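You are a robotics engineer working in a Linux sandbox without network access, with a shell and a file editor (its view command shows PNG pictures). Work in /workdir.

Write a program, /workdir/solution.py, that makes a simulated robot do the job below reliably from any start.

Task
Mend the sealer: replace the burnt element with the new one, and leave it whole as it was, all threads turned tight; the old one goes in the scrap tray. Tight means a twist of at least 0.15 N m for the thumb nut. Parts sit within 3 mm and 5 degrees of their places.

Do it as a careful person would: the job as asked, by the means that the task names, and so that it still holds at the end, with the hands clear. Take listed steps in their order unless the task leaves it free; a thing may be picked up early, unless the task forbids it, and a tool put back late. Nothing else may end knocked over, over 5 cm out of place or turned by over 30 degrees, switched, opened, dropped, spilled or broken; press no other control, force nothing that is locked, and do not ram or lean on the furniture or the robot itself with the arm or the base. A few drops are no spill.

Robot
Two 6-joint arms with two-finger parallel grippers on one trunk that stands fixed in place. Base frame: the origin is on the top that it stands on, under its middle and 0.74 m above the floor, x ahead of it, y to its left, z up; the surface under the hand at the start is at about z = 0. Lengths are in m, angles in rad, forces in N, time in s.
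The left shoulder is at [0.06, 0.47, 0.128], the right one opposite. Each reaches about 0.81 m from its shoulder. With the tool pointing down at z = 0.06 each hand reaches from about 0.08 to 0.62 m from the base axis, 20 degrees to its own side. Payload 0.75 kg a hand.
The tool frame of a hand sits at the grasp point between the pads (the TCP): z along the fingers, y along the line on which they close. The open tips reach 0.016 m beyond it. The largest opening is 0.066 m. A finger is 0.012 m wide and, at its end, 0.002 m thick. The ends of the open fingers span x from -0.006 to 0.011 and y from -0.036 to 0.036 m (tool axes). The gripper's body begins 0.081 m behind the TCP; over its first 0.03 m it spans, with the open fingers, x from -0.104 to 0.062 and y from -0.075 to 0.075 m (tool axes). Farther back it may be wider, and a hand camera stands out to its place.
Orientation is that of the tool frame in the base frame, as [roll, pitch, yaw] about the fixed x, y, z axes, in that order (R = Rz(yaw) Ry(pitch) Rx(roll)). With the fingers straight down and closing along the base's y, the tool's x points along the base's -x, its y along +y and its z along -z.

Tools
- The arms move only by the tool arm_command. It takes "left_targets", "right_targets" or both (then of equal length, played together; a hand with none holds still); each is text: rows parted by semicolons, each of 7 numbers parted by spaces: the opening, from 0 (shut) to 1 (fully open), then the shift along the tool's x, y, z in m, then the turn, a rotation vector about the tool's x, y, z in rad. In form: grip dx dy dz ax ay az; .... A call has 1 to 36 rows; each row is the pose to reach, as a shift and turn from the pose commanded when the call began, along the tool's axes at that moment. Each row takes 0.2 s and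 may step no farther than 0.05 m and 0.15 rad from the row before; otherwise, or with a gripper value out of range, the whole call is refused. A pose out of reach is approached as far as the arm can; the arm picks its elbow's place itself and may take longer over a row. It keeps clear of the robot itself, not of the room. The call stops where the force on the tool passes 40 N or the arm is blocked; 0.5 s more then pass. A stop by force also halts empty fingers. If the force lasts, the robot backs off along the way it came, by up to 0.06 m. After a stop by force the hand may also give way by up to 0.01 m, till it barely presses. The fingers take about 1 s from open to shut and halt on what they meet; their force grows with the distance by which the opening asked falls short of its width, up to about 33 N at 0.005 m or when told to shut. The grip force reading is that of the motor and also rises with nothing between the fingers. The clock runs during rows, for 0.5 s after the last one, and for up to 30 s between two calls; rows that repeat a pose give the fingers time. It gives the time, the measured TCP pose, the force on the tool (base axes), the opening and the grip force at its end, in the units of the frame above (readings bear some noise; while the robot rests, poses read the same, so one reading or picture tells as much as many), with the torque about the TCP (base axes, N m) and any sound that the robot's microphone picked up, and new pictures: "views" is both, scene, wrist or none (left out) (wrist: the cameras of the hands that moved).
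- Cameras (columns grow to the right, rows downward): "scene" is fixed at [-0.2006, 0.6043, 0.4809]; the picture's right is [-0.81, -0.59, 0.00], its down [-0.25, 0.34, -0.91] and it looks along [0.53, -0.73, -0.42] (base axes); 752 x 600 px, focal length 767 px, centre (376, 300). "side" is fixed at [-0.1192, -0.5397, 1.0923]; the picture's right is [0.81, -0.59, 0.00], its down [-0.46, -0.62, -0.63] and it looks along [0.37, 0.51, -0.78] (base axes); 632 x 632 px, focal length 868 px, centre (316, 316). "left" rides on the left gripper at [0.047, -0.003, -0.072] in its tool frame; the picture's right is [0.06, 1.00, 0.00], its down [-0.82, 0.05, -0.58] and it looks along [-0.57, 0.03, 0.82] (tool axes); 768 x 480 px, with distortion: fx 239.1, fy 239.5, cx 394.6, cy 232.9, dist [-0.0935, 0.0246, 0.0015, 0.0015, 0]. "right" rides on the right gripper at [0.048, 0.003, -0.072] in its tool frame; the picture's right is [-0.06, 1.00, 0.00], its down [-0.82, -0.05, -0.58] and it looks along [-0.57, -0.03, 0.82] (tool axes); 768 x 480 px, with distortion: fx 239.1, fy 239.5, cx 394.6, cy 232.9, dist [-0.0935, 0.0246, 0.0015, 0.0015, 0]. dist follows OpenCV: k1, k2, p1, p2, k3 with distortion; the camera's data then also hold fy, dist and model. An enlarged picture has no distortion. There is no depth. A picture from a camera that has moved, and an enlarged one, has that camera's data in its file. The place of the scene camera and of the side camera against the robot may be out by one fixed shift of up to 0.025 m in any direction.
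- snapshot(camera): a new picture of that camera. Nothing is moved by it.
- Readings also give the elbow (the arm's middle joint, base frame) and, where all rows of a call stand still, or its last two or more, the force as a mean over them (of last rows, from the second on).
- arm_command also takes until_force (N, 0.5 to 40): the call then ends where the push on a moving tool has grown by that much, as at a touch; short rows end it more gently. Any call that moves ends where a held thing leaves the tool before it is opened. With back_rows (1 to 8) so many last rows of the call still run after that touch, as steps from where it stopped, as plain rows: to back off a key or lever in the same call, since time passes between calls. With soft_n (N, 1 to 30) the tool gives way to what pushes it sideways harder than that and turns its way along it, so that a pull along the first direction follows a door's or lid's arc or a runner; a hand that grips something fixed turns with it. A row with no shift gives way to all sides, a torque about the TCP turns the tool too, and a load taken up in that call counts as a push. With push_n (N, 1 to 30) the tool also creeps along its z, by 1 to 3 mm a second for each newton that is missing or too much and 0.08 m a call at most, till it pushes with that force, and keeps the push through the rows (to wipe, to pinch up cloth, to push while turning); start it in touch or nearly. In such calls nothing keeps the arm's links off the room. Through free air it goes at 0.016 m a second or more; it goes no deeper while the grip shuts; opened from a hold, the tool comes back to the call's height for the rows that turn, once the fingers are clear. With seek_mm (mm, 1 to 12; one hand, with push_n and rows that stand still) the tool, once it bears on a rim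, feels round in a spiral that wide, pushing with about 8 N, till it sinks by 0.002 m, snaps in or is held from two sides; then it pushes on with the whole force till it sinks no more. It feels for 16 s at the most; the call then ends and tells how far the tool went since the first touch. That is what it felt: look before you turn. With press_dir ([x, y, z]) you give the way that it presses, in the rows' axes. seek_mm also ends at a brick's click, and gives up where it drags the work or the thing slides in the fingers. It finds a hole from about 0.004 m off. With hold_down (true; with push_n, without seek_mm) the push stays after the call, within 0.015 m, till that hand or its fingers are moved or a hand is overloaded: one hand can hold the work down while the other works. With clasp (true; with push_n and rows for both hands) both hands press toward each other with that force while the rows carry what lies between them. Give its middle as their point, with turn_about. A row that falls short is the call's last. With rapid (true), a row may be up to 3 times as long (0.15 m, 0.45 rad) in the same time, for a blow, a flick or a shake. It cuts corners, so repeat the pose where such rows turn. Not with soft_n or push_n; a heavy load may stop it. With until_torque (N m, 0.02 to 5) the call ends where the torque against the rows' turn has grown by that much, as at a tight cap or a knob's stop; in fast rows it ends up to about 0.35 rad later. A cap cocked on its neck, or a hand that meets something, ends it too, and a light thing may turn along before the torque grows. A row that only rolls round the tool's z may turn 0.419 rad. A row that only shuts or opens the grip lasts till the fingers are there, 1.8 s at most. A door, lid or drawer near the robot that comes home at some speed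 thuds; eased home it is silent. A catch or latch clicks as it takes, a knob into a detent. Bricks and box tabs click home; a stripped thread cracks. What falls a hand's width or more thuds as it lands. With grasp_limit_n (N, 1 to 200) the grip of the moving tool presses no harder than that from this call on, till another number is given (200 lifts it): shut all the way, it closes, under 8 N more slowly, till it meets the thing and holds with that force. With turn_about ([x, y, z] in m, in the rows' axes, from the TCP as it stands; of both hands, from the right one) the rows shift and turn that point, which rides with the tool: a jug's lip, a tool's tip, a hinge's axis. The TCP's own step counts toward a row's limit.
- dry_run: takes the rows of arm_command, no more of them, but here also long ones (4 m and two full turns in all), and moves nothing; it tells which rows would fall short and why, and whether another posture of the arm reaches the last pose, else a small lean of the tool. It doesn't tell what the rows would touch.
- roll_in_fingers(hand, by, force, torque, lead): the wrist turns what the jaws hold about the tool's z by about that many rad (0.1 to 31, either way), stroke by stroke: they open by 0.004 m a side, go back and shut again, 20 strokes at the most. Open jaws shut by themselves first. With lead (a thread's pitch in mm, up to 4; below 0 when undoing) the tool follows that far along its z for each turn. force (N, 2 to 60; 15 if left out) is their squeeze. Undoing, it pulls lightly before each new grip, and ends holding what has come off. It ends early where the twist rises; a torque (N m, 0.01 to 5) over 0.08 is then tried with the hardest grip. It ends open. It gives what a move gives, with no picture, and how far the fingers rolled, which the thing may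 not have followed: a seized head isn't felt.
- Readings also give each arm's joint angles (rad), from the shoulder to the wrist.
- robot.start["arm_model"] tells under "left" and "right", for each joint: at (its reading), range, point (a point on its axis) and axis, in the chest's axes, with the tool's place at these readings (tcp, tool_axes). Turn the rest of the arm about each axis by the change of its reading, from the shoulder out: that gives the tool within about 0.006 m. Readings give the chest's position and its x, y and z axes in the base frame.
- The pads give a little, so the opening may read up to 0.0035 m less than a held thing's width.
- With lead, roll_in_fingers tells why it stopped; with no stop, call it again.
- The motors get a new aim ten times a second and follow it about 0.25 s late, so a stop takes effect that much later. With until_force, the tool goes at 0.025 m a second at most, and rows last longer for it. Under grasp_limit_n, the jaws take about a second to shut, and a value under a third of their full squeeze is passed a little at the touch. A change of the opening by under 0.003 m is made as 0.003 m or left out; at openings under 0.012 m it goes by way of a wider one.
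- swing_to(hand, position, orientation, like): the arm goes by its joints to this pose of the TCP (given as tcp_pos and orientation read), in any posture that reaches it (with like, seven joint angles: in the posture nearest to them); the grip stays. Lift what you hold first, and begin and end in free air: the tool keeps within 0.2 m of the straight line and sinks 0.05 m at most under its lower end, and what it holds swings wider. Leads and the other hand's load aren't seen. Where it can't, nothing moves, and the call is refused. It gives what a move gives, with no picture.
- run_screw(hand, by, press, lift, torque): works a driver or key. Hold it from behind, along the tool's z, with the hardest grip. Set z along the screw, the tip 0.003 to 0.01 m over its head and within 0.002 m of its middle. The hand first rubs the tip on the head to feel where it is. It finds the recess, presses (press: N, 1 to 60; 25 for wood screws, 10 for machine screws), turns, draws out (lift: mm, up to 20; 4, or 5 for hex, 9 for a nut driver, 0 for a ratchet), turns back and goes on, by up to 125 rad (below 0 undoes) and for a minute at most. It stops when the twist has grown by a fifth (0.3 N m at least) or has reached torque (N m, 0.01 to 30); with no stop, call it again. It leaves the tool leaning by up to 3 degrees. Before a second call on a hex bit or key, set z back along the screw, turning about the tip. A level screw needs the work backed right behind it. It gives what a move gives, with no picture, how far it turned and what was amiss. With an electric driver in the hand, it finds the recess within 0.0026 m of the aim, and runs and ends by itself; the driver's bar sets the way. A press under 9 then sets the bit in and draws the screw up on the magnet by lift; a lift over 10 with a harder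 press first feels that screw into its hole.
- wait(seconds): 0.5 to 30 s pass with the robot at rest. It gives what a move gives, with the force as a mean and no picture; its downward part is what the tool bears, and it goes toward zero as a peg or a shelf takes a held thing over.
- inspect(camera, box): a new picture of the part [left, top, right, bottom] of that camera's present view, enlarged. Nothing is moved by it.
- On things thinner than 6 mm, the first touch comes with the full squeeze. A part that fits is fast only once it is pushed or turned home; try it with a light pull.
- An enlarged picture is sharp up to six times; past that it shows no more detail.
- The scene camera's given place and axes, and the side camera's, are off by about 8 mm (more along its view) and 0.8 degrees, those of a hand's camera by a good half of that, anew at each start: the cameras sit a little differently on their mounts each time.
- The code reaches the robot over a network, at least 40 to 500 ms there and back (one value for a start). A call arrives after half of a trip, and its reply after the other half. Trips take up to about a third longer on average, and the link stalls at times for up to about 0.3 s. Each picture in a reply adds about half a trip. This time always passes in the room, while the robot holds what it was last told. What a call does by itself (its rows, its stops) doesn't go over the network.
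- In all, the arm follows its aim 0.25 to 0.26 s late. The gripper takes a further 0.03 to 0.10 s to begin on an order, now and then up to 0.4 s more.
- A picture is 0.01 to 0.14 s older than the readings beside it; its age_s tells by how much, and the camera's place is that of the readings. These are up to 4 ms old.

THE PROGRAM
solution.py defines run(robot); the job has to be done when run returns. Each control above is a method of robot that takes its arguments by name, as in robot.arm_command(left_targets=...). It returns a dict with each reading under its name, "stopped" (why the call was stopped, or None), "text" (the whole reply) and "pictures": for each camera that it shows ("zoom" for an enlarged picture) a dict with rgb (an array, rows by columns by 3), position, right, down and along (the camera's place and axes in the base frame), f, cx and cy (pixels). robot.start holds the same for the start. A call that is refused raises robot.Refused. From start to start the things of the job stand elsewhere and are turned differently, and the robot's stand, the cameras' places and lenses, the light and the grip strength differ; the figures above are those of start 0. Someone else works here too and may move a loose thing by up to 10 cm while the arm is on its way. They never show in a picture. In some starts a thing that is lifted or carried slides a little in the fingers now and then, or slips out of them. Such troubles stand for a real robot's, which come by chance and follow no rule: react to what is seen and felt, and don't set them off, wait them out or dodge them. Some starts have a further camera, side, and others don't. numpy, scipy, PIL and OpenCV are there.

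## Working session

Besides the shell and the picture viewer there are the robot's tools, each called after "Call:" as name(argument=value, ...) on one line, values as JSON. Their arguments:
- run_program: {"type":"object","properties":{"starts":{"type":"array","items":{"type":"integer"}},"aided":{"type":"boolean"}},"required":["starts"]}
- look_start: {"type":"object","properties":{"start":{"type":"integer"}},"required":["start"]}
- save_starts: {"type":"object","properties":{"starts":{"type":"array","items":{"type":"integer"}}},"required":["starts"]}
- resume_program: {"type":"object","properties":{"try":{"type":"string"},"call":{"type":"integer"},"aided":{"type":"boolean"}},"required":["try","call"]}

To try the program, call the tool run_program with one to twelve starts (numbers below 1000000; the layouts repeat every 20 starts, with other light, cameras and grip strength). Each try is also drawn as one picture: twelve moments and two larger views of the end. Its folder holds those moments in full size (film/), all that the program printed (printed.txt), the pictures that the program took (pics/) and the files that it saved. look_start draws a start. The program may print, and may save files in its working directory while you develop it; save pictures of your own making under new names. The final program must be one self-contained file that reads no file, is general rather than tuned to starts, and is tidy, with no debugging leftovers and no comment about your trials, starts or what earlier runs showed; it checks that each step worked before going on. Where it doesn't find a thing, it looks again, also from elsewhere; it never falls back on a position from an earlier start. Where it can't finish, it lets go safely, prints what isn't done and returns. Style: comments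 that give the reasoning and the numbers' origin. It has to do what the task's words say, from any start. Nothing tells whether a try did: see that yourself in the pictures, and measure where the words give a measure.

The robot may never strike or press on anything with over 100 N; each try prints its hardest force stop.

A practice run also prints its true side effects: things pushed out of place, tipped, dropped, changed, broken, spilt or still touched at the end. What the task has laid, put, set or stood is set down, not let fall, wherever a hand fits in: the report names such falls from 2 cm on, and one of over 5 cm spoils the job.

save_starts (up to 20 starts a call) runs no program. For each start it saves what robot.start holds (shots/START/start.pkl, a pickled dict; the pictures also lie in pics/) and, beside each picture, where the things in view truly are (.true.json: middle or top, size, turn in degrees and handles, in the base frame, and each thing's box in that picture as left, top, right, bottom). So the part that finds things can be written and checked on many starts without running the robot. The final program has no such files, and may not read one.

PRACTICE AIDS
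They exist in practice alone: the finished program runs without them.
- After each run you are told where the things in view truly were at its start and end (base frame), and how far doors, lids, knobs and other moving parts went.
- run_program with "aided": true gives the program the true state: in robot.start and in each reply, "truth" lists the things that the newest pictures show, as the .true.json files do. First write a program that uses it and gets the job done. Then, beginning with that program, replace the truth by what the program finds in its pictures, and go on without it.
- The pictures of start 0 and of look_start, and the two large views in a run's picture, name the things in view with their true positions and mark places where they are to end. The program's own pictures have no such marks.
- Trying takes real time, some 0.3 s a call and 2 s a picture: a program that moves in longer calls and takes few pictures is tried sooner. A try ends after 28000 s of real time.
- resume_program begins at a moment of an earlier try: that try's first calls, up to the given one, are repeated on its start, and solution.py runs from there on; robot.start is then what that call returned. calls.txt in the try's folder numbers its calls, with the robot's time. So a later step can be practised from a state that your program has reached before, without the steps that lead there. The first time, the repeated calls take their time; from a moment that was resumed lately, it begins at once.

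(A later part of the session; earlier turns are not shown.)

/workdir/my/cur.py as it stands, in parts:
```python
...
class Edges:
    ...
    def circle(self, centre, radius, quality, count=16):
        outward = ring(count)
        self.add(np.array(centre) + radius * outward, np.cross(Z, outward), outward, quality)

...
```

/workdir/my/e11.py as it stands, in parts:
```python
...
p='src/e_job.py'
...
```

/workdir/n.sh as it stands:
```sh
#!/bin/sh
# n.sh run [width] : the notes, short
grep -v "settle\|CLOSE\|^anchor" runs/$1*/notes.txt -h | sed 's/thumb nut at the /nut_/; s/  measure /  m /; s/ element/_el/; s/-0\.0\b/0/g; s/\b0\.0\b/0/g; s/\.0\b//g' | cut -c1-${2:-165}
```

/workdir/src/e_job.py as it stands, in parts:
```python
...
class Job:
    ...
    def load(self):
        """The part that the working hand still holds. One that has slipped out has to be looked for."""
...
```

```bash
cd /workdir && ./n.sh 088_start557 175 | awk '/SETBACK/{p=1} p' | grep -v "roll\|in tool\|^    flat" | grep -A9 "m cover" | grep -v "^--" | head -60 | sed 's/moved \[[^]]*\]//'; echo; ./n.sh 089_start529 150 | grep "grasp\|DETOUR\|TIGHT\|STOP\|SETBACK\|spot\|gap \[\|SHORT"; grep CLOSE runs/089_start529/notes.txt | cut -c1-80 | sort | head -5
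```

```text
  m cover 0.84 67 [-0.1 0 77.1][0 0 -0.3]    TRUE [-18.6 -0.8] top 77 yaw -1 tilt 0
look 48 r 0.82 119  [-36.3 69.8 138.3][-0.1 0.5] gap 23.1 
  m nut_front 0.87 58 [-36.3 71.8 131.6][-0.5 0.5 73]   held [1.8 0.5 -3.7][-0.3 1.1 -2.2] TRUE [-35.4 68.5] top 135 yaw 246 tilt 4
look 49 r 0.90 94  [-35 68.2 103.1][0.4 1.9] gap 23.1 
  m nut_front 0.88 59 [-35 70.4 96.3][0.2 -0.7 71.4]   held [1.9 0.5 -3.9][-0.5 1.2 -3.8] TRUE [-33.4 67.5] top 99 yaw 246 tilt 2
look 50 r 0.93 100  [-34.9 68.2 103.3][0.5 2] gap 23.1 
  m nut_front 0.94 64 [-34.5 70.3 96.7][0.4 -0.6 57.8]   held [1.8 0.5 -3.7][-0.5 1.3 -5.3] TRUE [-33.4 67.5] top 99 yaw 234 tilt 2
look 51 r 0.93 100  [-34.7 68.2 103.6][0.5 2] gap 23.1 
  m nut_front 0.94 64 [-34.3 70.3 96.9][0.4 -0.7 58.5]   held [1.8 0.5 -3.7][-0.5 1.3 -4.8] TRUE [-33.4 67.5] top 99 yaw 234 tilt 2
  aim [-0.2 0 0][-0.2 -0.1 58.5] hover [6.9]
  m cover 0.87 69 [-0.2 -0.4 77.2][0 0 -0.4]    TRUE [-18.6 -0.8] top 77 yaw -1 tilt 0
look 54 r 0.85 123  [-35.8 69.7 137.7][0 1.5] gap 23.1 
  m nut_front 0.94 63 [-35.8 71.8 130.9][0.2 -0.3 72]   held [1.9 0.5 -3.9][-0.4 1.2 -3.3] TRUE [-34.4 68.5] top 134 yaw 246 tilt 3
look 55 r 0.92 97  [-35.8 68.6 104.2][0.2 2] gap 23.1 
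  m nut_front 0.90 61 [-35.8 70.8 97.4][0.4 -0.7 70.9]   held [1.9 0.5 -3.9][-0.5 1.3 -4.3] TRUE [-34.4 67.5] top 100 yaw 246 tilt 2
look 56 r 0.92 96  [-35 68 104.1][0.5 1.9] gap 23.1 
  m nut_front 0.87 59 [-34.9 70.2 97.4][0.2 -0.8 70]   held [1.9 0.5 -3.9][-0.4 1.3 -4.5] TRUE [-33.4 67.5] top 100 yaw 246 tilt 2
  aim [0 -0.2 0][-0.4 -0.1 70] hover [7.4]
look 57 r 0.94 95  [-35 67.9 95][0.2 1.1] gap 23.1 
  m nut_front 0.93 62 [-35 69.8 88.6][-0.2 -0.2 70.6]   held [1.7 0.5 -3.5][-0.4 1.2 -3.9] TRUE [-33.4 67.5] top 91 yaw 246 tilt 3
  m cover 0.89 70 [-0.2 -0.1 77.1][0 0 -0.4]    TRUE [-18.6 -0.8] top 77 yaw -1 tilt 0
look 67 r 0.83 120  [-36.5 71.4 136.4][-0.1 0] gap 23.2 
  m nut_front 1.00 67 [-36.4 72.3 133.8][0.1 0.3 68.7]   held [0.9 0.2 0.4][0.2 0.2 -6.3] TRUE [-35.3 70.5] top 134 yaw 155 tilt 1
look 68 r 0.93 98  [-35.3 69.6 100.5][0.3 1] gap 23.2 
  m nut_front 0.79 52 [-35.2 70.5 97.8][0.6 -0.6 68.8]   held [0.9 0.1 0.3][0.1 0.3 -6.4] TRUE [-34.4 69.5] top 98 yaw 155 tilt 2
look 69 r 0.93 95  [-34.7 69.7 100.8][0.6 1.1] gap 23.2 
  m nut_front 0.79 53 [-34.6 70.7 98.1][0.5 -0.9 68.1]   held [0.9 0.2 0.3][0.1 0.3 -6.3] TRUE [-33.4 69.5] top 99 yaw 155 tilt 2
look 70 r 0.92 94  [-34.8 69.9 99.5][0.6 0.8] gap 23.1 
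  m nut_front 0.88 59 [-34.5 70.9 96.8][0.3 -0.7 59]   held [0.9 0.2 0.3][0 0.3 -6.6] TRUE [-33.3 70.5] top 97 yaw 146 tilt 2
look 71 r 0.92 93  [-34.7 70.1 99.7][0.6 0.9] gap 23.1 
  m cover 0.98 187 [0.5 -0.8 76.7][0 0 -0.3]    TRUE [-17.6 -0.8] top 77 yaw -1 tilt 0
look 82 r 0.89 321  [-17.6 -39.9 183.2][-0.4 -0.5] gap 66 
  m nut_front 0.92 88 [-34 70 79][0 0 100]    TRUE [-33.3 70.5] top 79 yaw 139 tilt 0
  tight at [0 0]

grasp right -2 [0] [30] 11 [4 15]
grasp right 3 [0] [-35] 11.5 [3.5 15]
grasp right 4 [0] [-35] 12 [3 15]
grasp right 4 [0] [0] 2 [2.9 4.9]
grasp right 5 [0] [-35] 12.5 [2.5 15]
grasp right 6 [0] [-35] 13 [2 15]
  DETOUR ['[-50 40 152.8][-0.1 -0.2]', '[-50 40 135][7.9 31.9]'] [1.2]
  DETOUR ['[-150 -218.3 152.8][-0.1 -0.2]', '[-150 -100 152.8][-0.1 -0.2]', '[-150 -100 135][7.9 31.9]', '[-150 -242.7 135][7.9 31.9]'] [2.8]
grasp right -3 [0] [30] 11.5 [-1.5 10]
STOP None ["right hand out of reach, approached as far as the arm can: row 7 (row 7: the arm would meet the robot's body; short by 0.005 m and 0 rad)"
SETBACK the right hand was kept short of its goal call 22
grasp right -2 [0] [30] 11 [4 15]
  DETOUR ['[-150 -100 181.3][0.2 -0.5]', '[-150 -100 135][27.1 9.2]'] [6.6]
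grasp right 3 [0] [-35] 11.5 [3.5 15]
grasp right 4 [0] [-35] 12 [3 15]
grasp right 5 [0] [-35] 12.5 [2.5 15]
grasp right 6 [0] [-35] 13 [2 15]
  DETOUR ['[-150 -100 181.3][0.2 -0.5]', '[-150 -100 135][6.4 32.2]'] [-18.2]
  DETOUR ['[-50 40 181.3][0.2 -0.5]', '[-50 40 135][6.4 32.2]'] [0.3]
  DETOUR ['[-150 -38 181.3][0.2 -0.5]', '[-150 -100 181.3][0.2 -0.5]', '[-150 -100 135][6.4 32.2]', '[-150 -242.7 135][6.4 32.2]'] [3.1]
grasp right 4 [0] [0] 2 [1.6 3.6]
grasp right -3 [0] [30] 11.5 [-1.1 13.4]
grasp right 2 [0] [-35] 11 [-4.1 6.9]
  grasp off by [0.3 0 -0.2][0.4 0.1 -0.2]
  gap [23.2]
spot [-123.9 -14.7 18.1][0.2 0.7 -45.4] [-5] trunk [-250.1 69.4 -1.8][0 -0.2 -0.4]
  DETOUR ['[-50 -231.7 135][25.7 -21]', '[-50 40 135][25.7 -21]', '[-50 40 135][0 -32.9]', '[-50 -10 135][0 -32.9]'] [6.5]
grasp right -2 [0] [0] 1 [14 15]
  grasp off by [0.2 0.6 0.7][-0.4 -0.3 0]
  gap [23.2]
  nut in tool [-0.3 -0.1 3.3] gap [23.8]
  nut in tool [0.1 0.5 3.9] gap [23.8]
  nut in tool [0.1 -0.1 3.8] gap [23.8]
  nut in tool [-0.2 0.3 4.8] gap [23.8]
  nut in tool [-0.5 -0.1 4.7] gap [23.5]
  nut in tool [-0.3 0 6] gap [23.5]
  nut in tool [0.6 0.2 8.1] gap [23.2]
  CLOSE [6.5] solid 4 row 6 of 38 [-50.0 -231.7 135.0][25.7 -21.0]
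```

```bash
cd /workdir && ./n.sh 088_start557 175 | grep -B12 "^look 48" | grep -v "^    flat" | sed 's/moved \[[^]]*\]//' | tail -12; sed -n 110,184p src/c_shapes.py | grep -A32 "def nut_edges"; cat > t53.py <<'E'
import pickle,cv2,numpy as np,sys
LOG=pickle.load(open(sys.argv[1]+'/log.pkl','rb')); ims=[]
for i in map(int,sys.argv[2:]):
    n,pic,d=LOG[i]; im=pic['rgb'][:,:,::-1].astype(np.uint8); p,ok=d['dots'][-1]; c=p.mean(0).astype(int); S=5
    crop=cv2.resize(im[c[1]-50:c[1]+50,c[0]-50:c[0]+50],None,fx=S,fy=S,interpolation=cv2.INTER_CUBIC)
    for q,o in zip(p,ok): cv2.circle(crop,tuple(((q-c+50+.5)*S).astype(int)),1,(0,255,0) if o else (0,0,255),-1)
    ims.append(crop)
cv2.imwrite('my/m.png',np.hstack(ims))
E
python t53.py runs/088_start557 48 51 70
```

```text
  m nut_front 1.00 96 [-164 -141.5 18.4][0 0 68.7]    TRUE [-166.1 -142.2] top 18 yaw -23 tilt 0
look 44 r 0.00 0  [-163.6 -142.9 43.5][0.1 -0.1] gap 42 
  m nut_front 1.00 96 [-164.1 -142 18.3][0 0 68]    TRUE [-166.1 -142.2] top 18 yaw -23 tilt 0
look 45 r 0.00 0  [-164.2 -145.9 21.6][0.1 -0.3] gap 42 
  m nut_front 0.92 88 [-164.2 -142.2 18.2][0 0 67.6]    TRUE [-166.1 -142.2] top 18 yaw -23 tilt 0
  grasp off by [0.3 -0.5 -0.2][0.7 0.1 0.3]
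  gap [23.2]
look 46 r 0.00 0  [-163.1 -140.9 49.6][0.2 0.5] gap 23.2 
  m nut_front 0.98 65 [-163.8 -140.6 45.9][-0.5 -0.8 152.3]   held [0.7 0 -0.8][-0.1 0.3 -4.8] TRUE [-165 -140.2] top 47 yaw -34 tilt 2
look 47 r 0.81 54  [-36.4 69.9 138.2][0 0.5] gap 23.1 
  m cover 0.84 67 [-0.1 0 77.1][0 0 -0.3]    TRUE [-18.6 -0.8] top 77 yaw -1 tilt 0
look 48 r 0.82 119  [-36.3 69.8 138.3][-0.1 0.5] gap 23.1 
def nut_edges(eye):
    """The twelve-sided top of the knob and its bore: they tell an upright nut's place best, and how it is turned."""
    edges = Edges()
    corners = NUT[1, 0] * ring(12)
    for a, b in zip(corners, np.roll(corners, -1, 0)):
        edges.name = 'top%d' % ((eye - a) @ (a + b) > 0)  # DEV
        edges.line(a, b, unit(a + b), warm, 1.1 * MM)
    edges.name = 'bore'  # DEV
    edges.circle((0, 0, 0), 3.3 * MM, dark, 24)
    return edges


def round_nut_edges(eye):
    """The same for a nut that may be turned any way."""
    edges = Edges()
    edges.circle((0, 0, 0), KNOB[0], warm, 48)
    edges.circle((0, 0, 0), 3.3 * MM, dark, 24)
    return edges


def tray_edges(eye):
    edges = Edges()
    edges.name = 'tray'  # DEV
    edges.outline(*TRAY, 3 * MM, eye, dark, 6 * MM, foot=False)
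    return edges
```

View /workdir/my/m.png

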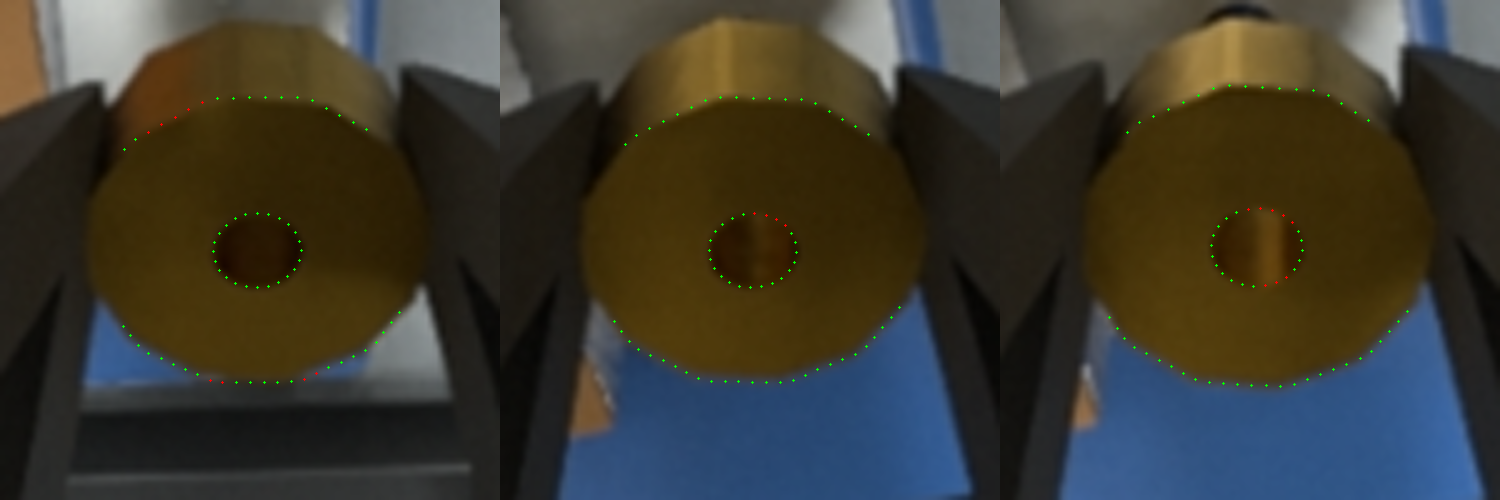

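```bash
cd /workdir && python final.py && wc -l src/*.py solution.py && ls runs | tail -5
```

```text
undefined set()
unused {'run'}
unused attrs set()
2070 lines; over 120: 0 max 120
     9 src/0_head.py
   132 src/a_geom.py
   283 src/b_vision.py
   184 src/c_shapes.py
   391 src/d_hand.py
    99 src/dev.py
  1117 src/e_job.py
    22 src/f_run.py
  2070 solution.py
  4307 total
085_start557
086_start557
087_start557
088_start557
089_start529
```

```bash
cd /workdir && cat src/0_head.py src/d_hand.py
```

```text
"""Mend the sealer: thumb nuts and cover off, the burnt element into the scrap tray, the new element onto
its pins, the cover back, and the nuts tight again.

The holes leave about a millimetre of play, while the arms' readings are off by up to a centimetre. So the
hands steer by their own cameras: the edges of the sealer and of each part are fitted to every picture, and
all poses are kept in the sealer's frame. Each step ends by looking at what it did, and can be begun again
from wherever a slipped or moved part has left things.
"""

# ---------------------------------------------------------------------------------------------
# An arm: its kinematics, what its readings are worth, and how to bring it somewhere exactly
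# ---------------------------------------------------------------------------------------------

JOINTS = [0, 1, 3, 4, 5, 6]  # of the seven listed, the third does not move
SHOULDER, ELBOW, ROLL = 1, 2, 5
FULL_GAP = 66 * MM


class Chain:
    """An arm's kinematics in the base frame, from robot.start['arm_model']."""

    def __init__(self, start, side):
        model, chest = start['arm_model'][side], np.array(start['chest position'])
        self.zero = np.array(model['at'])[JOINTS]
        self.points = np.array(model['point'])[JOINTS] + chest
        self.axes = unit(np.array(model['axis'])[JOINTS])
        self.range = np.array(model['range'])[JOINTS]
        self.tool = pose(np.array(model['tcp']) + chest, squared_up(model['tool_axes']))

    def solve(self, q):
        """The tool's pose, and a point and the direction of each joint's axis."""
        t, points, axes = np.eye(4), [], []
        for point, axis, turn in zip(self.points, self.axes, rot(self.axes * (q - self.zero)[:, None])):
            points.append(apply(t, point))
            axes.append(t[:3, :3] @ axis)
            t = t @ pose(point - turn @ point, turn)
        return t @ self.tool, np.array(points), np.array(axes)

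    def forward(self, q):
        return self.solve(q)[0]

    def jacobian(self, q, about=(0, 0, 0)):
        tool, points, axes = self.solve(q)
        return np.r_[np.cross(axes, apply(tool, about) - points).T, axes.T]

    def inverse(self, goal, q):
        """The joint angles near q that give the pose, or None."""
        for _ in range(40):
            error = twist(self.forward(q), goal)
            if abs(error).max() < 1e-6:
                return q
            jacobian = self.jacobian(q)
            step = np.linalg.solve(jacobian.T @ jacobian + 1e-6 * np.eye(6), jacobian.T @ error)
            q = q + step * min(1, 0.4 / abs(step).max())
        return None

    def weight(self, q):
        """About what torque (N m) the arm's weight puts on each joint: 8 N at each link's middle."""
        tool, points, axes = self.solve(q)
        links = {1: points[1] + points[2], 2: points[2] + points[4], 4: points[4] + tool[:3, 3]}
        return np.array([sum(axes[j] @ np.cross(ends / 2 - points[j], -8 * Z)
                             for k, ends in links.items() if k >= j) for j in range(6)])


class Hand:
    """One arm with its gripper and camera. Poses given to it and by it are true poses in the sealer's frame.

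    The readings are off by up to a centimetre and some degrees. A Kalman filter learns why from every
    sight of the sealer; its state is the joints' offsets (6), their sag under weight (6), the error in the
    sealer's place (6), and the error in the camera's seat about the fingertips (6)."""

    # A joint comes to rest off its command by its sag, less its friction on the side from which it came, give or
    # take the scatter (rad, and rad for each N m of weight; all measured in free moves).
    SAG = np.array([0, 3.2, 2.4, 0, 0, 0]) * 1e-3
    FRICTION = np.array([2.5, 8, 9, 2, 4, 3.5]) * 1e-3
    LOADED_FRICTION = np.array([0, 1.6, 0, 0, 0, 0]) * 1e-3
    SCATTER = np.array([2.4, 3.5, 6, 3.3, 4.3, 3.3]) * 1e-3
    # The shortest step that breaks a joint loose for sure.
    RUN_UP = np.array([7, 5, 6, 12, 12, 12]) * 1e-3

    def __init__(self, robot, side):
        self.robot, self.side = robot, side
        self.facing = 90 * DEG if side == 'right' else -90 * DEG  # the yaw with the camera toward its shoulder
        self.chain = Chain(robot.start, side)
        self.take(robot.start)
        self.commanded, self.anchored, self.opening = self.read, False, 1.0
        self.mount = inv(self.read) @ View(robot.start['pictures'][side]).camera
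        self.from_base = np.eye(4)
        self.bias = np.zeros(6)  # what this arm's joints rest off by beyond that
        self.idle_twists = []  # what the wrist's own friction reads as, rolling clockwise
        self.state = np.zeros(24)
        self.doubt = np.diag(np.r_[[0.035] * 6, 0, 0.004, 0.006, 0.01, 0.01, 0,
                                   0.02, 0.02, 0.002, 0.004, 0.004, 0.03, [0.0003] * 3, [0.01] * 3] ** 2)
        self.seen_at = self.q

    # -- what the arm knows of itself --

    def take(self, reply):
        self.reply = reply
        self.read = pose(reply[self.side + '_tcp_pos'],
                         Rotation.from_euler('xyz', reply[self.side + '_orientation']).as_matrix())
        self.angles = list(reply[self.side + '_joint angles'])
        coarse = np.array(self.angles)[JOINTS]
        fine = self.chain.inverse(self.read, coarse)
        self.q = coarse if fine is None else fine
        self.gap = reply[self.side + '_finger_gap']
        self.force = np.array(reply[self.side + '_wrist_force'])
        self.twist = -self.read[:3, 2] @ reply[self.side + '_ft_torque']

    def tool_at(self, q, state=None):
        state = self.state if state is None else state
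        bent = q + state[:6] + state[6:12] * self.chain.weight(q)
        return small(state[12:18]) @ self.from_base @ self.chain.forward(bent)

    def seat(self, state=None):
        state = self.state if state is None else state
        return pose(TIP * Z) @ small(state[18:]) @ pose(-TIP * Z) @ self.mount

    @property
    def base(self):
        return small(self.state[12:18]) @ self.from_base

    @property
    def tool(self):
        return self.tool_at(self.q)

    @property
    def place(self):
        return self.tool[:3, 3]

    def joints_for(self, goal):
        """The joint readings at which the tool truly has this pose, or None if it is out of reach."""
        wanted = inv(self.base) @ goal
        # Start from the usual posture, turned toward the goal, so that the elbow stays up.
        seed = self.chain.zero.copy()
        tool, points, axes = self.chain.solve(seed)
        old, new = tool[:3, 3] - points[0], wanted[:3, 3] - points[0]
        seed[0] += axes[0, 2] * (np.arctan2(new[1], new[0]) - np.arctan2(old[1], old[0]))
        seed[ROLL] += axes[ROLL] @ twist(self.chain.forward(seed), wanted)[3:]
        bent = self.chain.inverse(wanted, seed)
        if bent is None:
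            return None
        q = bent - self.state[:6]
        q = q - self.state[6:12] * self.chain.weight(q - self.state[6:12] * self.chain.weight(q))
        q[ROLL] = (q[ROLL] + np.pi) % (2 * np.pi) - np.pi
        return q if (q > self.chain.range[:, 0]).all() and (q < self.chain.range[:, 1]).all() else None

    def must_reach(self, goal):
        q = self.joints_for(goal)
        if q is None:
            raise Setback(f'the {self.side} hand cannot reach where it has to go')
        return q

    def ease(self, goal):
        """How far the elbow is still bent at a pose (rad); 0 if it is out of reach."""
        q = self.joints_for(goal)
        return 0 if q is None else q[ELBOW]

    def within_reach(self, goal):
        """The pose, drawn toward the shoulder as far as it takes to keep the elbow bent."""
        for _ in range(15):
            if self.ease(goal) > 0.45:
                break
            goal = pose(5 * MM * unit((apply(self.from_base, self.chain.points[0]) - goal[:3, 3]) * (X + Y))) @ goal
        return goal

    def solids(self, q, gap):
        """The corners of the convex parts of the arm, the gripper and its fingers at these joint angles."""
        _, points, axes = self.chain.solve(q)
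        tool, to_sealer = self.tool_at(q), self.tool_at(q) @ inv(self.chain.forward(q))
        solids = [apply(tool, corners_of(part)) for part in GRIPPER] + [apply(tool, hull) for hull in finger_hulls(gap)]
        for link, joint, following in ((UPPER_ARM, 1, 2), (FOREARM, 2, 4)):
            along = unit(points[following] - points[joint])
            frame = pose(points[joint], np.c_[along, axes[joint], np.cross(along, axes[joint])])
            solids.append(apply(to_sealer @ frame, link))
        return solids

    # -- looking --

    def view(self, around=None, width=200):
        """A picture from the hand's camera: the whole, or `width` pixels of it round a point, enlarged."""
        if around is None:
            reply = self.reply if self.side in self.reply.get('pictures', {}) else self.robot.snapshot(camera=self.side)
            picture = reply['pictures'][self.side]
            self.reply = {}
        else:
            whole = View(self.robot.start['pictures'][self.side])
            whole.camera = self.tool @ self.seat()
            half = np.array([width, width * whole.height / whole.width]) / 2
            middle = np.clip(whole.pixels(np.array(around)), half, np.array([whole.width, whole.height]) - half)
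            box = [int(v) for v in np.r_[middle - half, middle + half]]
            picture = self.robot.inspect(camera=self.side, box=box)['pictures']['zoom']
        view = View(picture)
        view.close, view.camera = True, self.tool @ self.seat()
        blocked = np.zeros(view.blocked.shape, np.uint8)
        for hull in finger_hulls(self.gap):
            corners = view.project(apply(inv(self.seat()), hull))
            cv2.fillConvexPoly(blocked, cv2.convexHull(corners.astype(np.int32)), 1)
        rim = int(view.focal[0] / 239 * 2 + 1) * 2 + 1
        view.blocked = cv2.dilate(blocked, np.ones((rim, rim), np.uint8)) > 0
        # What the filter's state leaves out grows with the way that the arm has come since its last look.
        drift = 0.0007 + 0.004 * min(1, np.linalg.norm(self.q - self.seen_at))
        self.doubt[:6, :6] += np.diag(np.array([0.5, 0.5, 0.7, 1, 1, 1]) * drift) ** 2
        self.seen_at = self.q
        view.picture = picture  # DEV
        return view

    def find_fingers(self):
        """Find where the camera sits against the fingertips. That may be over a centimetre from where it is said to be,
        most of all along the fingers; one fit reaches about 6 mm across the view, so several begin side by side."""
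        view = self.view(apply(self.tool, [0, 0, 0.005]), 280)
        view.blocked[:] = False
        shifts = np.array(list(itertools.product((0, -6, 6), (0, -6, 6), (0, -12, 12)))) * MM
        fit = best_of(Fit([view], lambda eye: finger_edges(self.gap), self.tool, spread_of(6 * MM, 0.005), 12,
                          self.tool @ pose(shift)) for shift in shifts)
        note('fingers', self.side, ps(inv(self.tool) @ fit.pose), '%.2f' % fit.share)  # DEV
        if fit.share > 0.85:
            self.mount = inv(fit.pose) @ view.camera
        return fit.share > 0.85

    def camera(self, state):
        return self.tool_at(self.q, state) @ self.seat(state)

    def slope(self, placed):
        """How a thing at this pose would seem to shift and turn for an error in each part of the state."""
        seen = inv(placed) @ self.camera(self.state)
        return np.stack([six(seen @ inv(self.camera(self.state + 1e-5 * e)) @ placed) / 1e-5 for e in np.eye(24)], 1)

    def doubt_about(self, placed):
        slope = self.slope(placed)
        return slope @ self.doubt @ slope.T

    def learn(self, view, fit):
        """Learn where the hand truly is from a fit in the view just taken, whose spread included the hand's doubt.
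        Gives the fitted pose as the corrected hand sees it."""
        gain = self.doubt @ self.slope(fit.expected).T @ np.linalg.inv(fit.prior)
        self.state = self.state + gain @ six(inv(fit.expected) @ fit.pose)
        self.doubt = self.doubt - gain @ (fit.prior - fit.spread) @ gain.T
        seen, view.camera = inv(view.camera) @ fit.pose, self.camera(self.state)
        return view.camera @ seen

    def rebase(self, sealer):
        """Take note that the sealer has been found at this pose, and not where it was thought to be."""
        self.from_base = inv(sealer) @ self.base
        self.state[12:18] = 0
        self.jolted(8 * MM)

    def jolted(self, shift=1.5 * MM, rise=0.0):
        """The sealer is light: any touch may have moved it by about so much."""
        self.doubt[12:18, 12:18] += spread_of([shift, shift, rise], np.array([rise, rise, shift]) / 0.15)

    # -- moving --

    def anchor(self):
        """Rows count from the commanded pose, which no reading tells: at the start and after a stop it lies
        millimetres off the arm's. A swing to the pose that is read, in free air, makes it known."""
        if not self.anchored:
            self.commanded = self.read
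            self.take(self.robot.swing_to(
                hand=self.side, position=self.read[:3, 3].tolist(), like=self.angles,
                orientation=Rotation.from_matrix(self.read[:3, :3]).as_euler('xyz').tolist()))
            note('anchor', ps(inv(self.commanded) @ self.read), self.reply['text'][:200].replace('\n', '|'))  # DEV
            self.anchored = True

    def targets(self, rows):
        text = '; '.join(' '.join(f'{v:.6f}' for v in (self.opening, *row)) for row in rows)
        return {self.side + '_targets': text}

    def gets_through(self, route):
        """Whether the arm can pass through joint angles without meeting the robot itself. Nothing moves."""
        rows = [np.zeros(6)]
        for index in np.linspace(0, len(route) - 1, 30).astype(int):
            row = six(inv(self.commanded) @ self.chain.forward(route[index]))
            if row[3:] @ rows[-1][3:] < -np.pi:  # past half a turn, a dry run would take the long way round
                row[3:] -= 2 * np.pi * unit(row[3:])
            rows.append(row)
        return 'would fall short' not in self.robot.dry_run(**self.targets(rows[1:]))['text']

    def send(self, poses, opening=None):
        """Play commanded poses (as the robot reads them): a row each, or more where a step is too long."""
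        self.opening = self.opening if opening is None else min(1.0, opening / FULL_GAP)
        steps = []
        for a, b in zip([self.commanded] + poses, poses):
            step = six(inv(a) @ b)
            most = 0.4 if abs(step[[0, 1, 3, 4]]).max() < 1e-4 else 0.14  # a row that only rolls may turn farther
            count = 1 + int(max(np.linalg.norm(step[:3]) / 0.045, np.linalg.norm(step[3:]) / most))
            steps += [a @ small(step * (k + 1) / count) for k in range(count)]
        while steps:
            rows, steps = [np.round(six(inv(self.commanded) @ p), 6) for p in steps[:36]], steps[36:]
            reply = self.robot.arm_command(**self.targets(rows))
            self.take(reply)
            self.commanded = self.commanded @ small(rows[-1])
            if reply['stopped'] or 'out of reach' in reply['text']:
                note('STOP', reply['stopped'], [l for l in reply['text'].split('\n') if 'reach' in l])  # DEV
                self.commanded, self.anchored = self.read, False
                raise Setback(f'the {self.side} hand was {reply["stopped"] or "kept short of its goal"}')

    def command(self, q, way):
        """The pose to command for joint angles. Each joint's command runs ahead by its friction on the side to which
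        it is going (`way` 1 or -1); with 0 it is commanded to the middle of its friction, and stays stuck."""
        weight = self.chain.weight(q)
        self.last = q - self.SAG * weight - self.bias + way * (self.FRICTION + self.LOADED_FRICTION * abs(weight))  # DEV
        friction = self.FRICTION + self.LOADED_FRICTION * abs(weight)
        return self.chain.forward(q - self.SAG * weight - self.bias + way * friction)

    def follow(self, route, opening=None):
        """Pass through joint angles."""
        way, poses = np.zeros(6), []
        for a, b in zip([self.q] + route, route):
            way = np.clip(way + (b - a) / 0.004, -1, 1)
            poses.append(self.command(b, way))
        self.send(poses + poses[-1:], opening)
        watch(self, route)  # DEV
        short = np.linalg.norm((self.chain.forward(route[-1]) - self.read)[:3, 3])
        if short > 10 * MM: note('  SHORT', mm(short))  # DEV
        if self.anchored and short > 25 * MM:  # the cover resting on its studs makes 16 mm, friction up to 8 more
            raise Setback(f'the {self.side} hand is held up')
        MOVES.append((self.side, route[-1], way, self.last, self.q, len(route), route[-1] - route[max(0, len(route) - 3)], True))  # DEV

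    def route(self, goals, step=25 * MM):
        """The joint angles along straight lines through true poses; the wrist turns as the joints do."""
        route = [self.q]
        for goal in goals:
            a, b = route[-1], self.must_reach(goal)
            first, last = self.chain.forward(a)[:3, 3], self.chain.forward(b)[:3, 3]
            turn = max(np.linalg.norm((self.chain.jacobian(q) @ (b - a))[3:]) for q in (a, b))
            count = 1 + int(max(np.linalg.norm(last - first) / step, turn / 0.12))
            for u in np.arange(1, count + 1) / count:
                near = a + (b - a) * u
                q = self.chain.inverse(pose(first + (last - first) * u, self.chain.forward(near)[:3, :3]), near)
                route.append(near if q is None else q)
            route.append(b)  # a row of rest, or the trailing arm would cut the corner
        return route[1:-1]

    def move(self, *goals, step=25 * MM):
        self.follow(self.route(goals, step))

    def sunk(self, q, depth):
        """The joint angles after the tool has sunk. At the sealer's height the shoulder alone swings it nearly
        straight down, while the other joints stay stuck and so keep its aim. Lower down it takes all of them."""
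        jacobian = self.chain.jacobian(q)
        swing = jacobian[:3, SHOULDER]
        if np.linalg.norm(swing[:2]) < 0.2 * abs(swing[2]) or q[ELBOW] < 0.8:
            return q - np.eye(6)[SHOULDER] * depth / swing[2]
        return q - np.linalg.solve(jacobian, np.eye(6)[2]) * depth

    def over(self, goal, height):
        """The joint angles from which the tool sinks by this height to a pose."""
        return self.sunk(self.must_reach(goal), -height)

    def sink(self, depth, step=2 * MM):
        count = 1 + int(abs(depth) / step)
        self.follow([self.sunk(self.q, depth * (k + 1) / count) for k in range(count)])

    def grip(self, gap):
        """Set the fingers to a gap while the joints rest in the middle of their friction."""
        self.follow([self.q], gap)

    def settle(self, wanted, tolerance, about=(0, 0, 0), tries=12):
        """Bring the joints to angles, within a tolerance for the shift and turn of the point `about`.

        A joint sticks until its command is several milliradians off and then jumps, so it cannot take a small step.
        The joints that help most back off and come in again, while the others stay stuck where they are."""
        for attempt in range(tries + 1):
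            q = self.q
            slope = np.kron(np.eye(2), self.from_base[:3, :3]) @ self.chain.jacobian(q, about) / np.c_[tolerance]
            error = slope @ (wanted - q)
            if np.linalg.norm(error) < 1 + 0.07 * attempt or attempt == tries:
                return
            options = []
            for moving in itertools.product((False, True), repeat=6):
                if any(moving):
                    moving, change = np.array(moving), np.zeros(6)
                    change[moving] = np.linalg.lstsq(slope[:, moving], error, rcond=None)[0]
                    cost = np.sum((error - slope @ change) ** 2) + np.sum((slope * self.SCATTER * moving) ** 2)
                    options.append((cost, moving, change))
            _, moving, change = min(options, key=lambda option: option[0])
            # A short step is made by going past the mark and coming back; the shoulder does so from above.
            short = abs(change) < self.RUN_UP
            way = np.where((change < 0) ^ short, -1, 1)
            way[SHOULDER] = 1 if short[SHOULDER] else way[SHOULDER]
            way, mark = way * moving, q + change
            away = self.command(np.where(short, mark - way * self.RUN_UP, q), np.where(short, -way, way))
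            there = self.command(mark, way)
            last = self.last  # DEV
            self.send([away, away, self.command(mark - way * 0.003, way), there, there])
            self.bias = np.clip(self.bias + 0.12 * np.clip(self.q - mark, -0.008, 0.008), -0.008, 0.008)
            SETTLES.append((self.side, q, change, way, short, last, self.q, self.bias.copy()))  # DEV
            detail('  settle %.1f' % np.linalg.norm(error), mm(change), 'miss', mm(self.q - q - change), '-> %.1f' % np.linalg.norm(slope @ (wanted - self.q)))  # DEV

    def roll(self, angle, bearing=0.0, advance=0.0, step=0.35):
        """Turn the wrist alone to a joint angle. With bearing 1 the shoulder is about to slide down, with -1 up;
        the command advances along the fingers during the turn."""
        first, turn = self.command(self.q, bearing * np.eye(6)[SHOULDER]), angle - self.q[ROLL]
        count = 1 + int(abs(turn) / step)
        before = self.place  # DEV
        self.send([first @ flat(advance * u * Z, turn * u) for u in np.r_[np.arange(count + 1) / count, 1]])
        if abs(turn) > 1: detail('  roll %.1f gap %.1f' % (turn, self.gap * 1e3), mm(self.place - before), self.force)  # DEV
        if self.opening > 0 and turn > 1:
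            self.idle_twists.append(self.twist)
```

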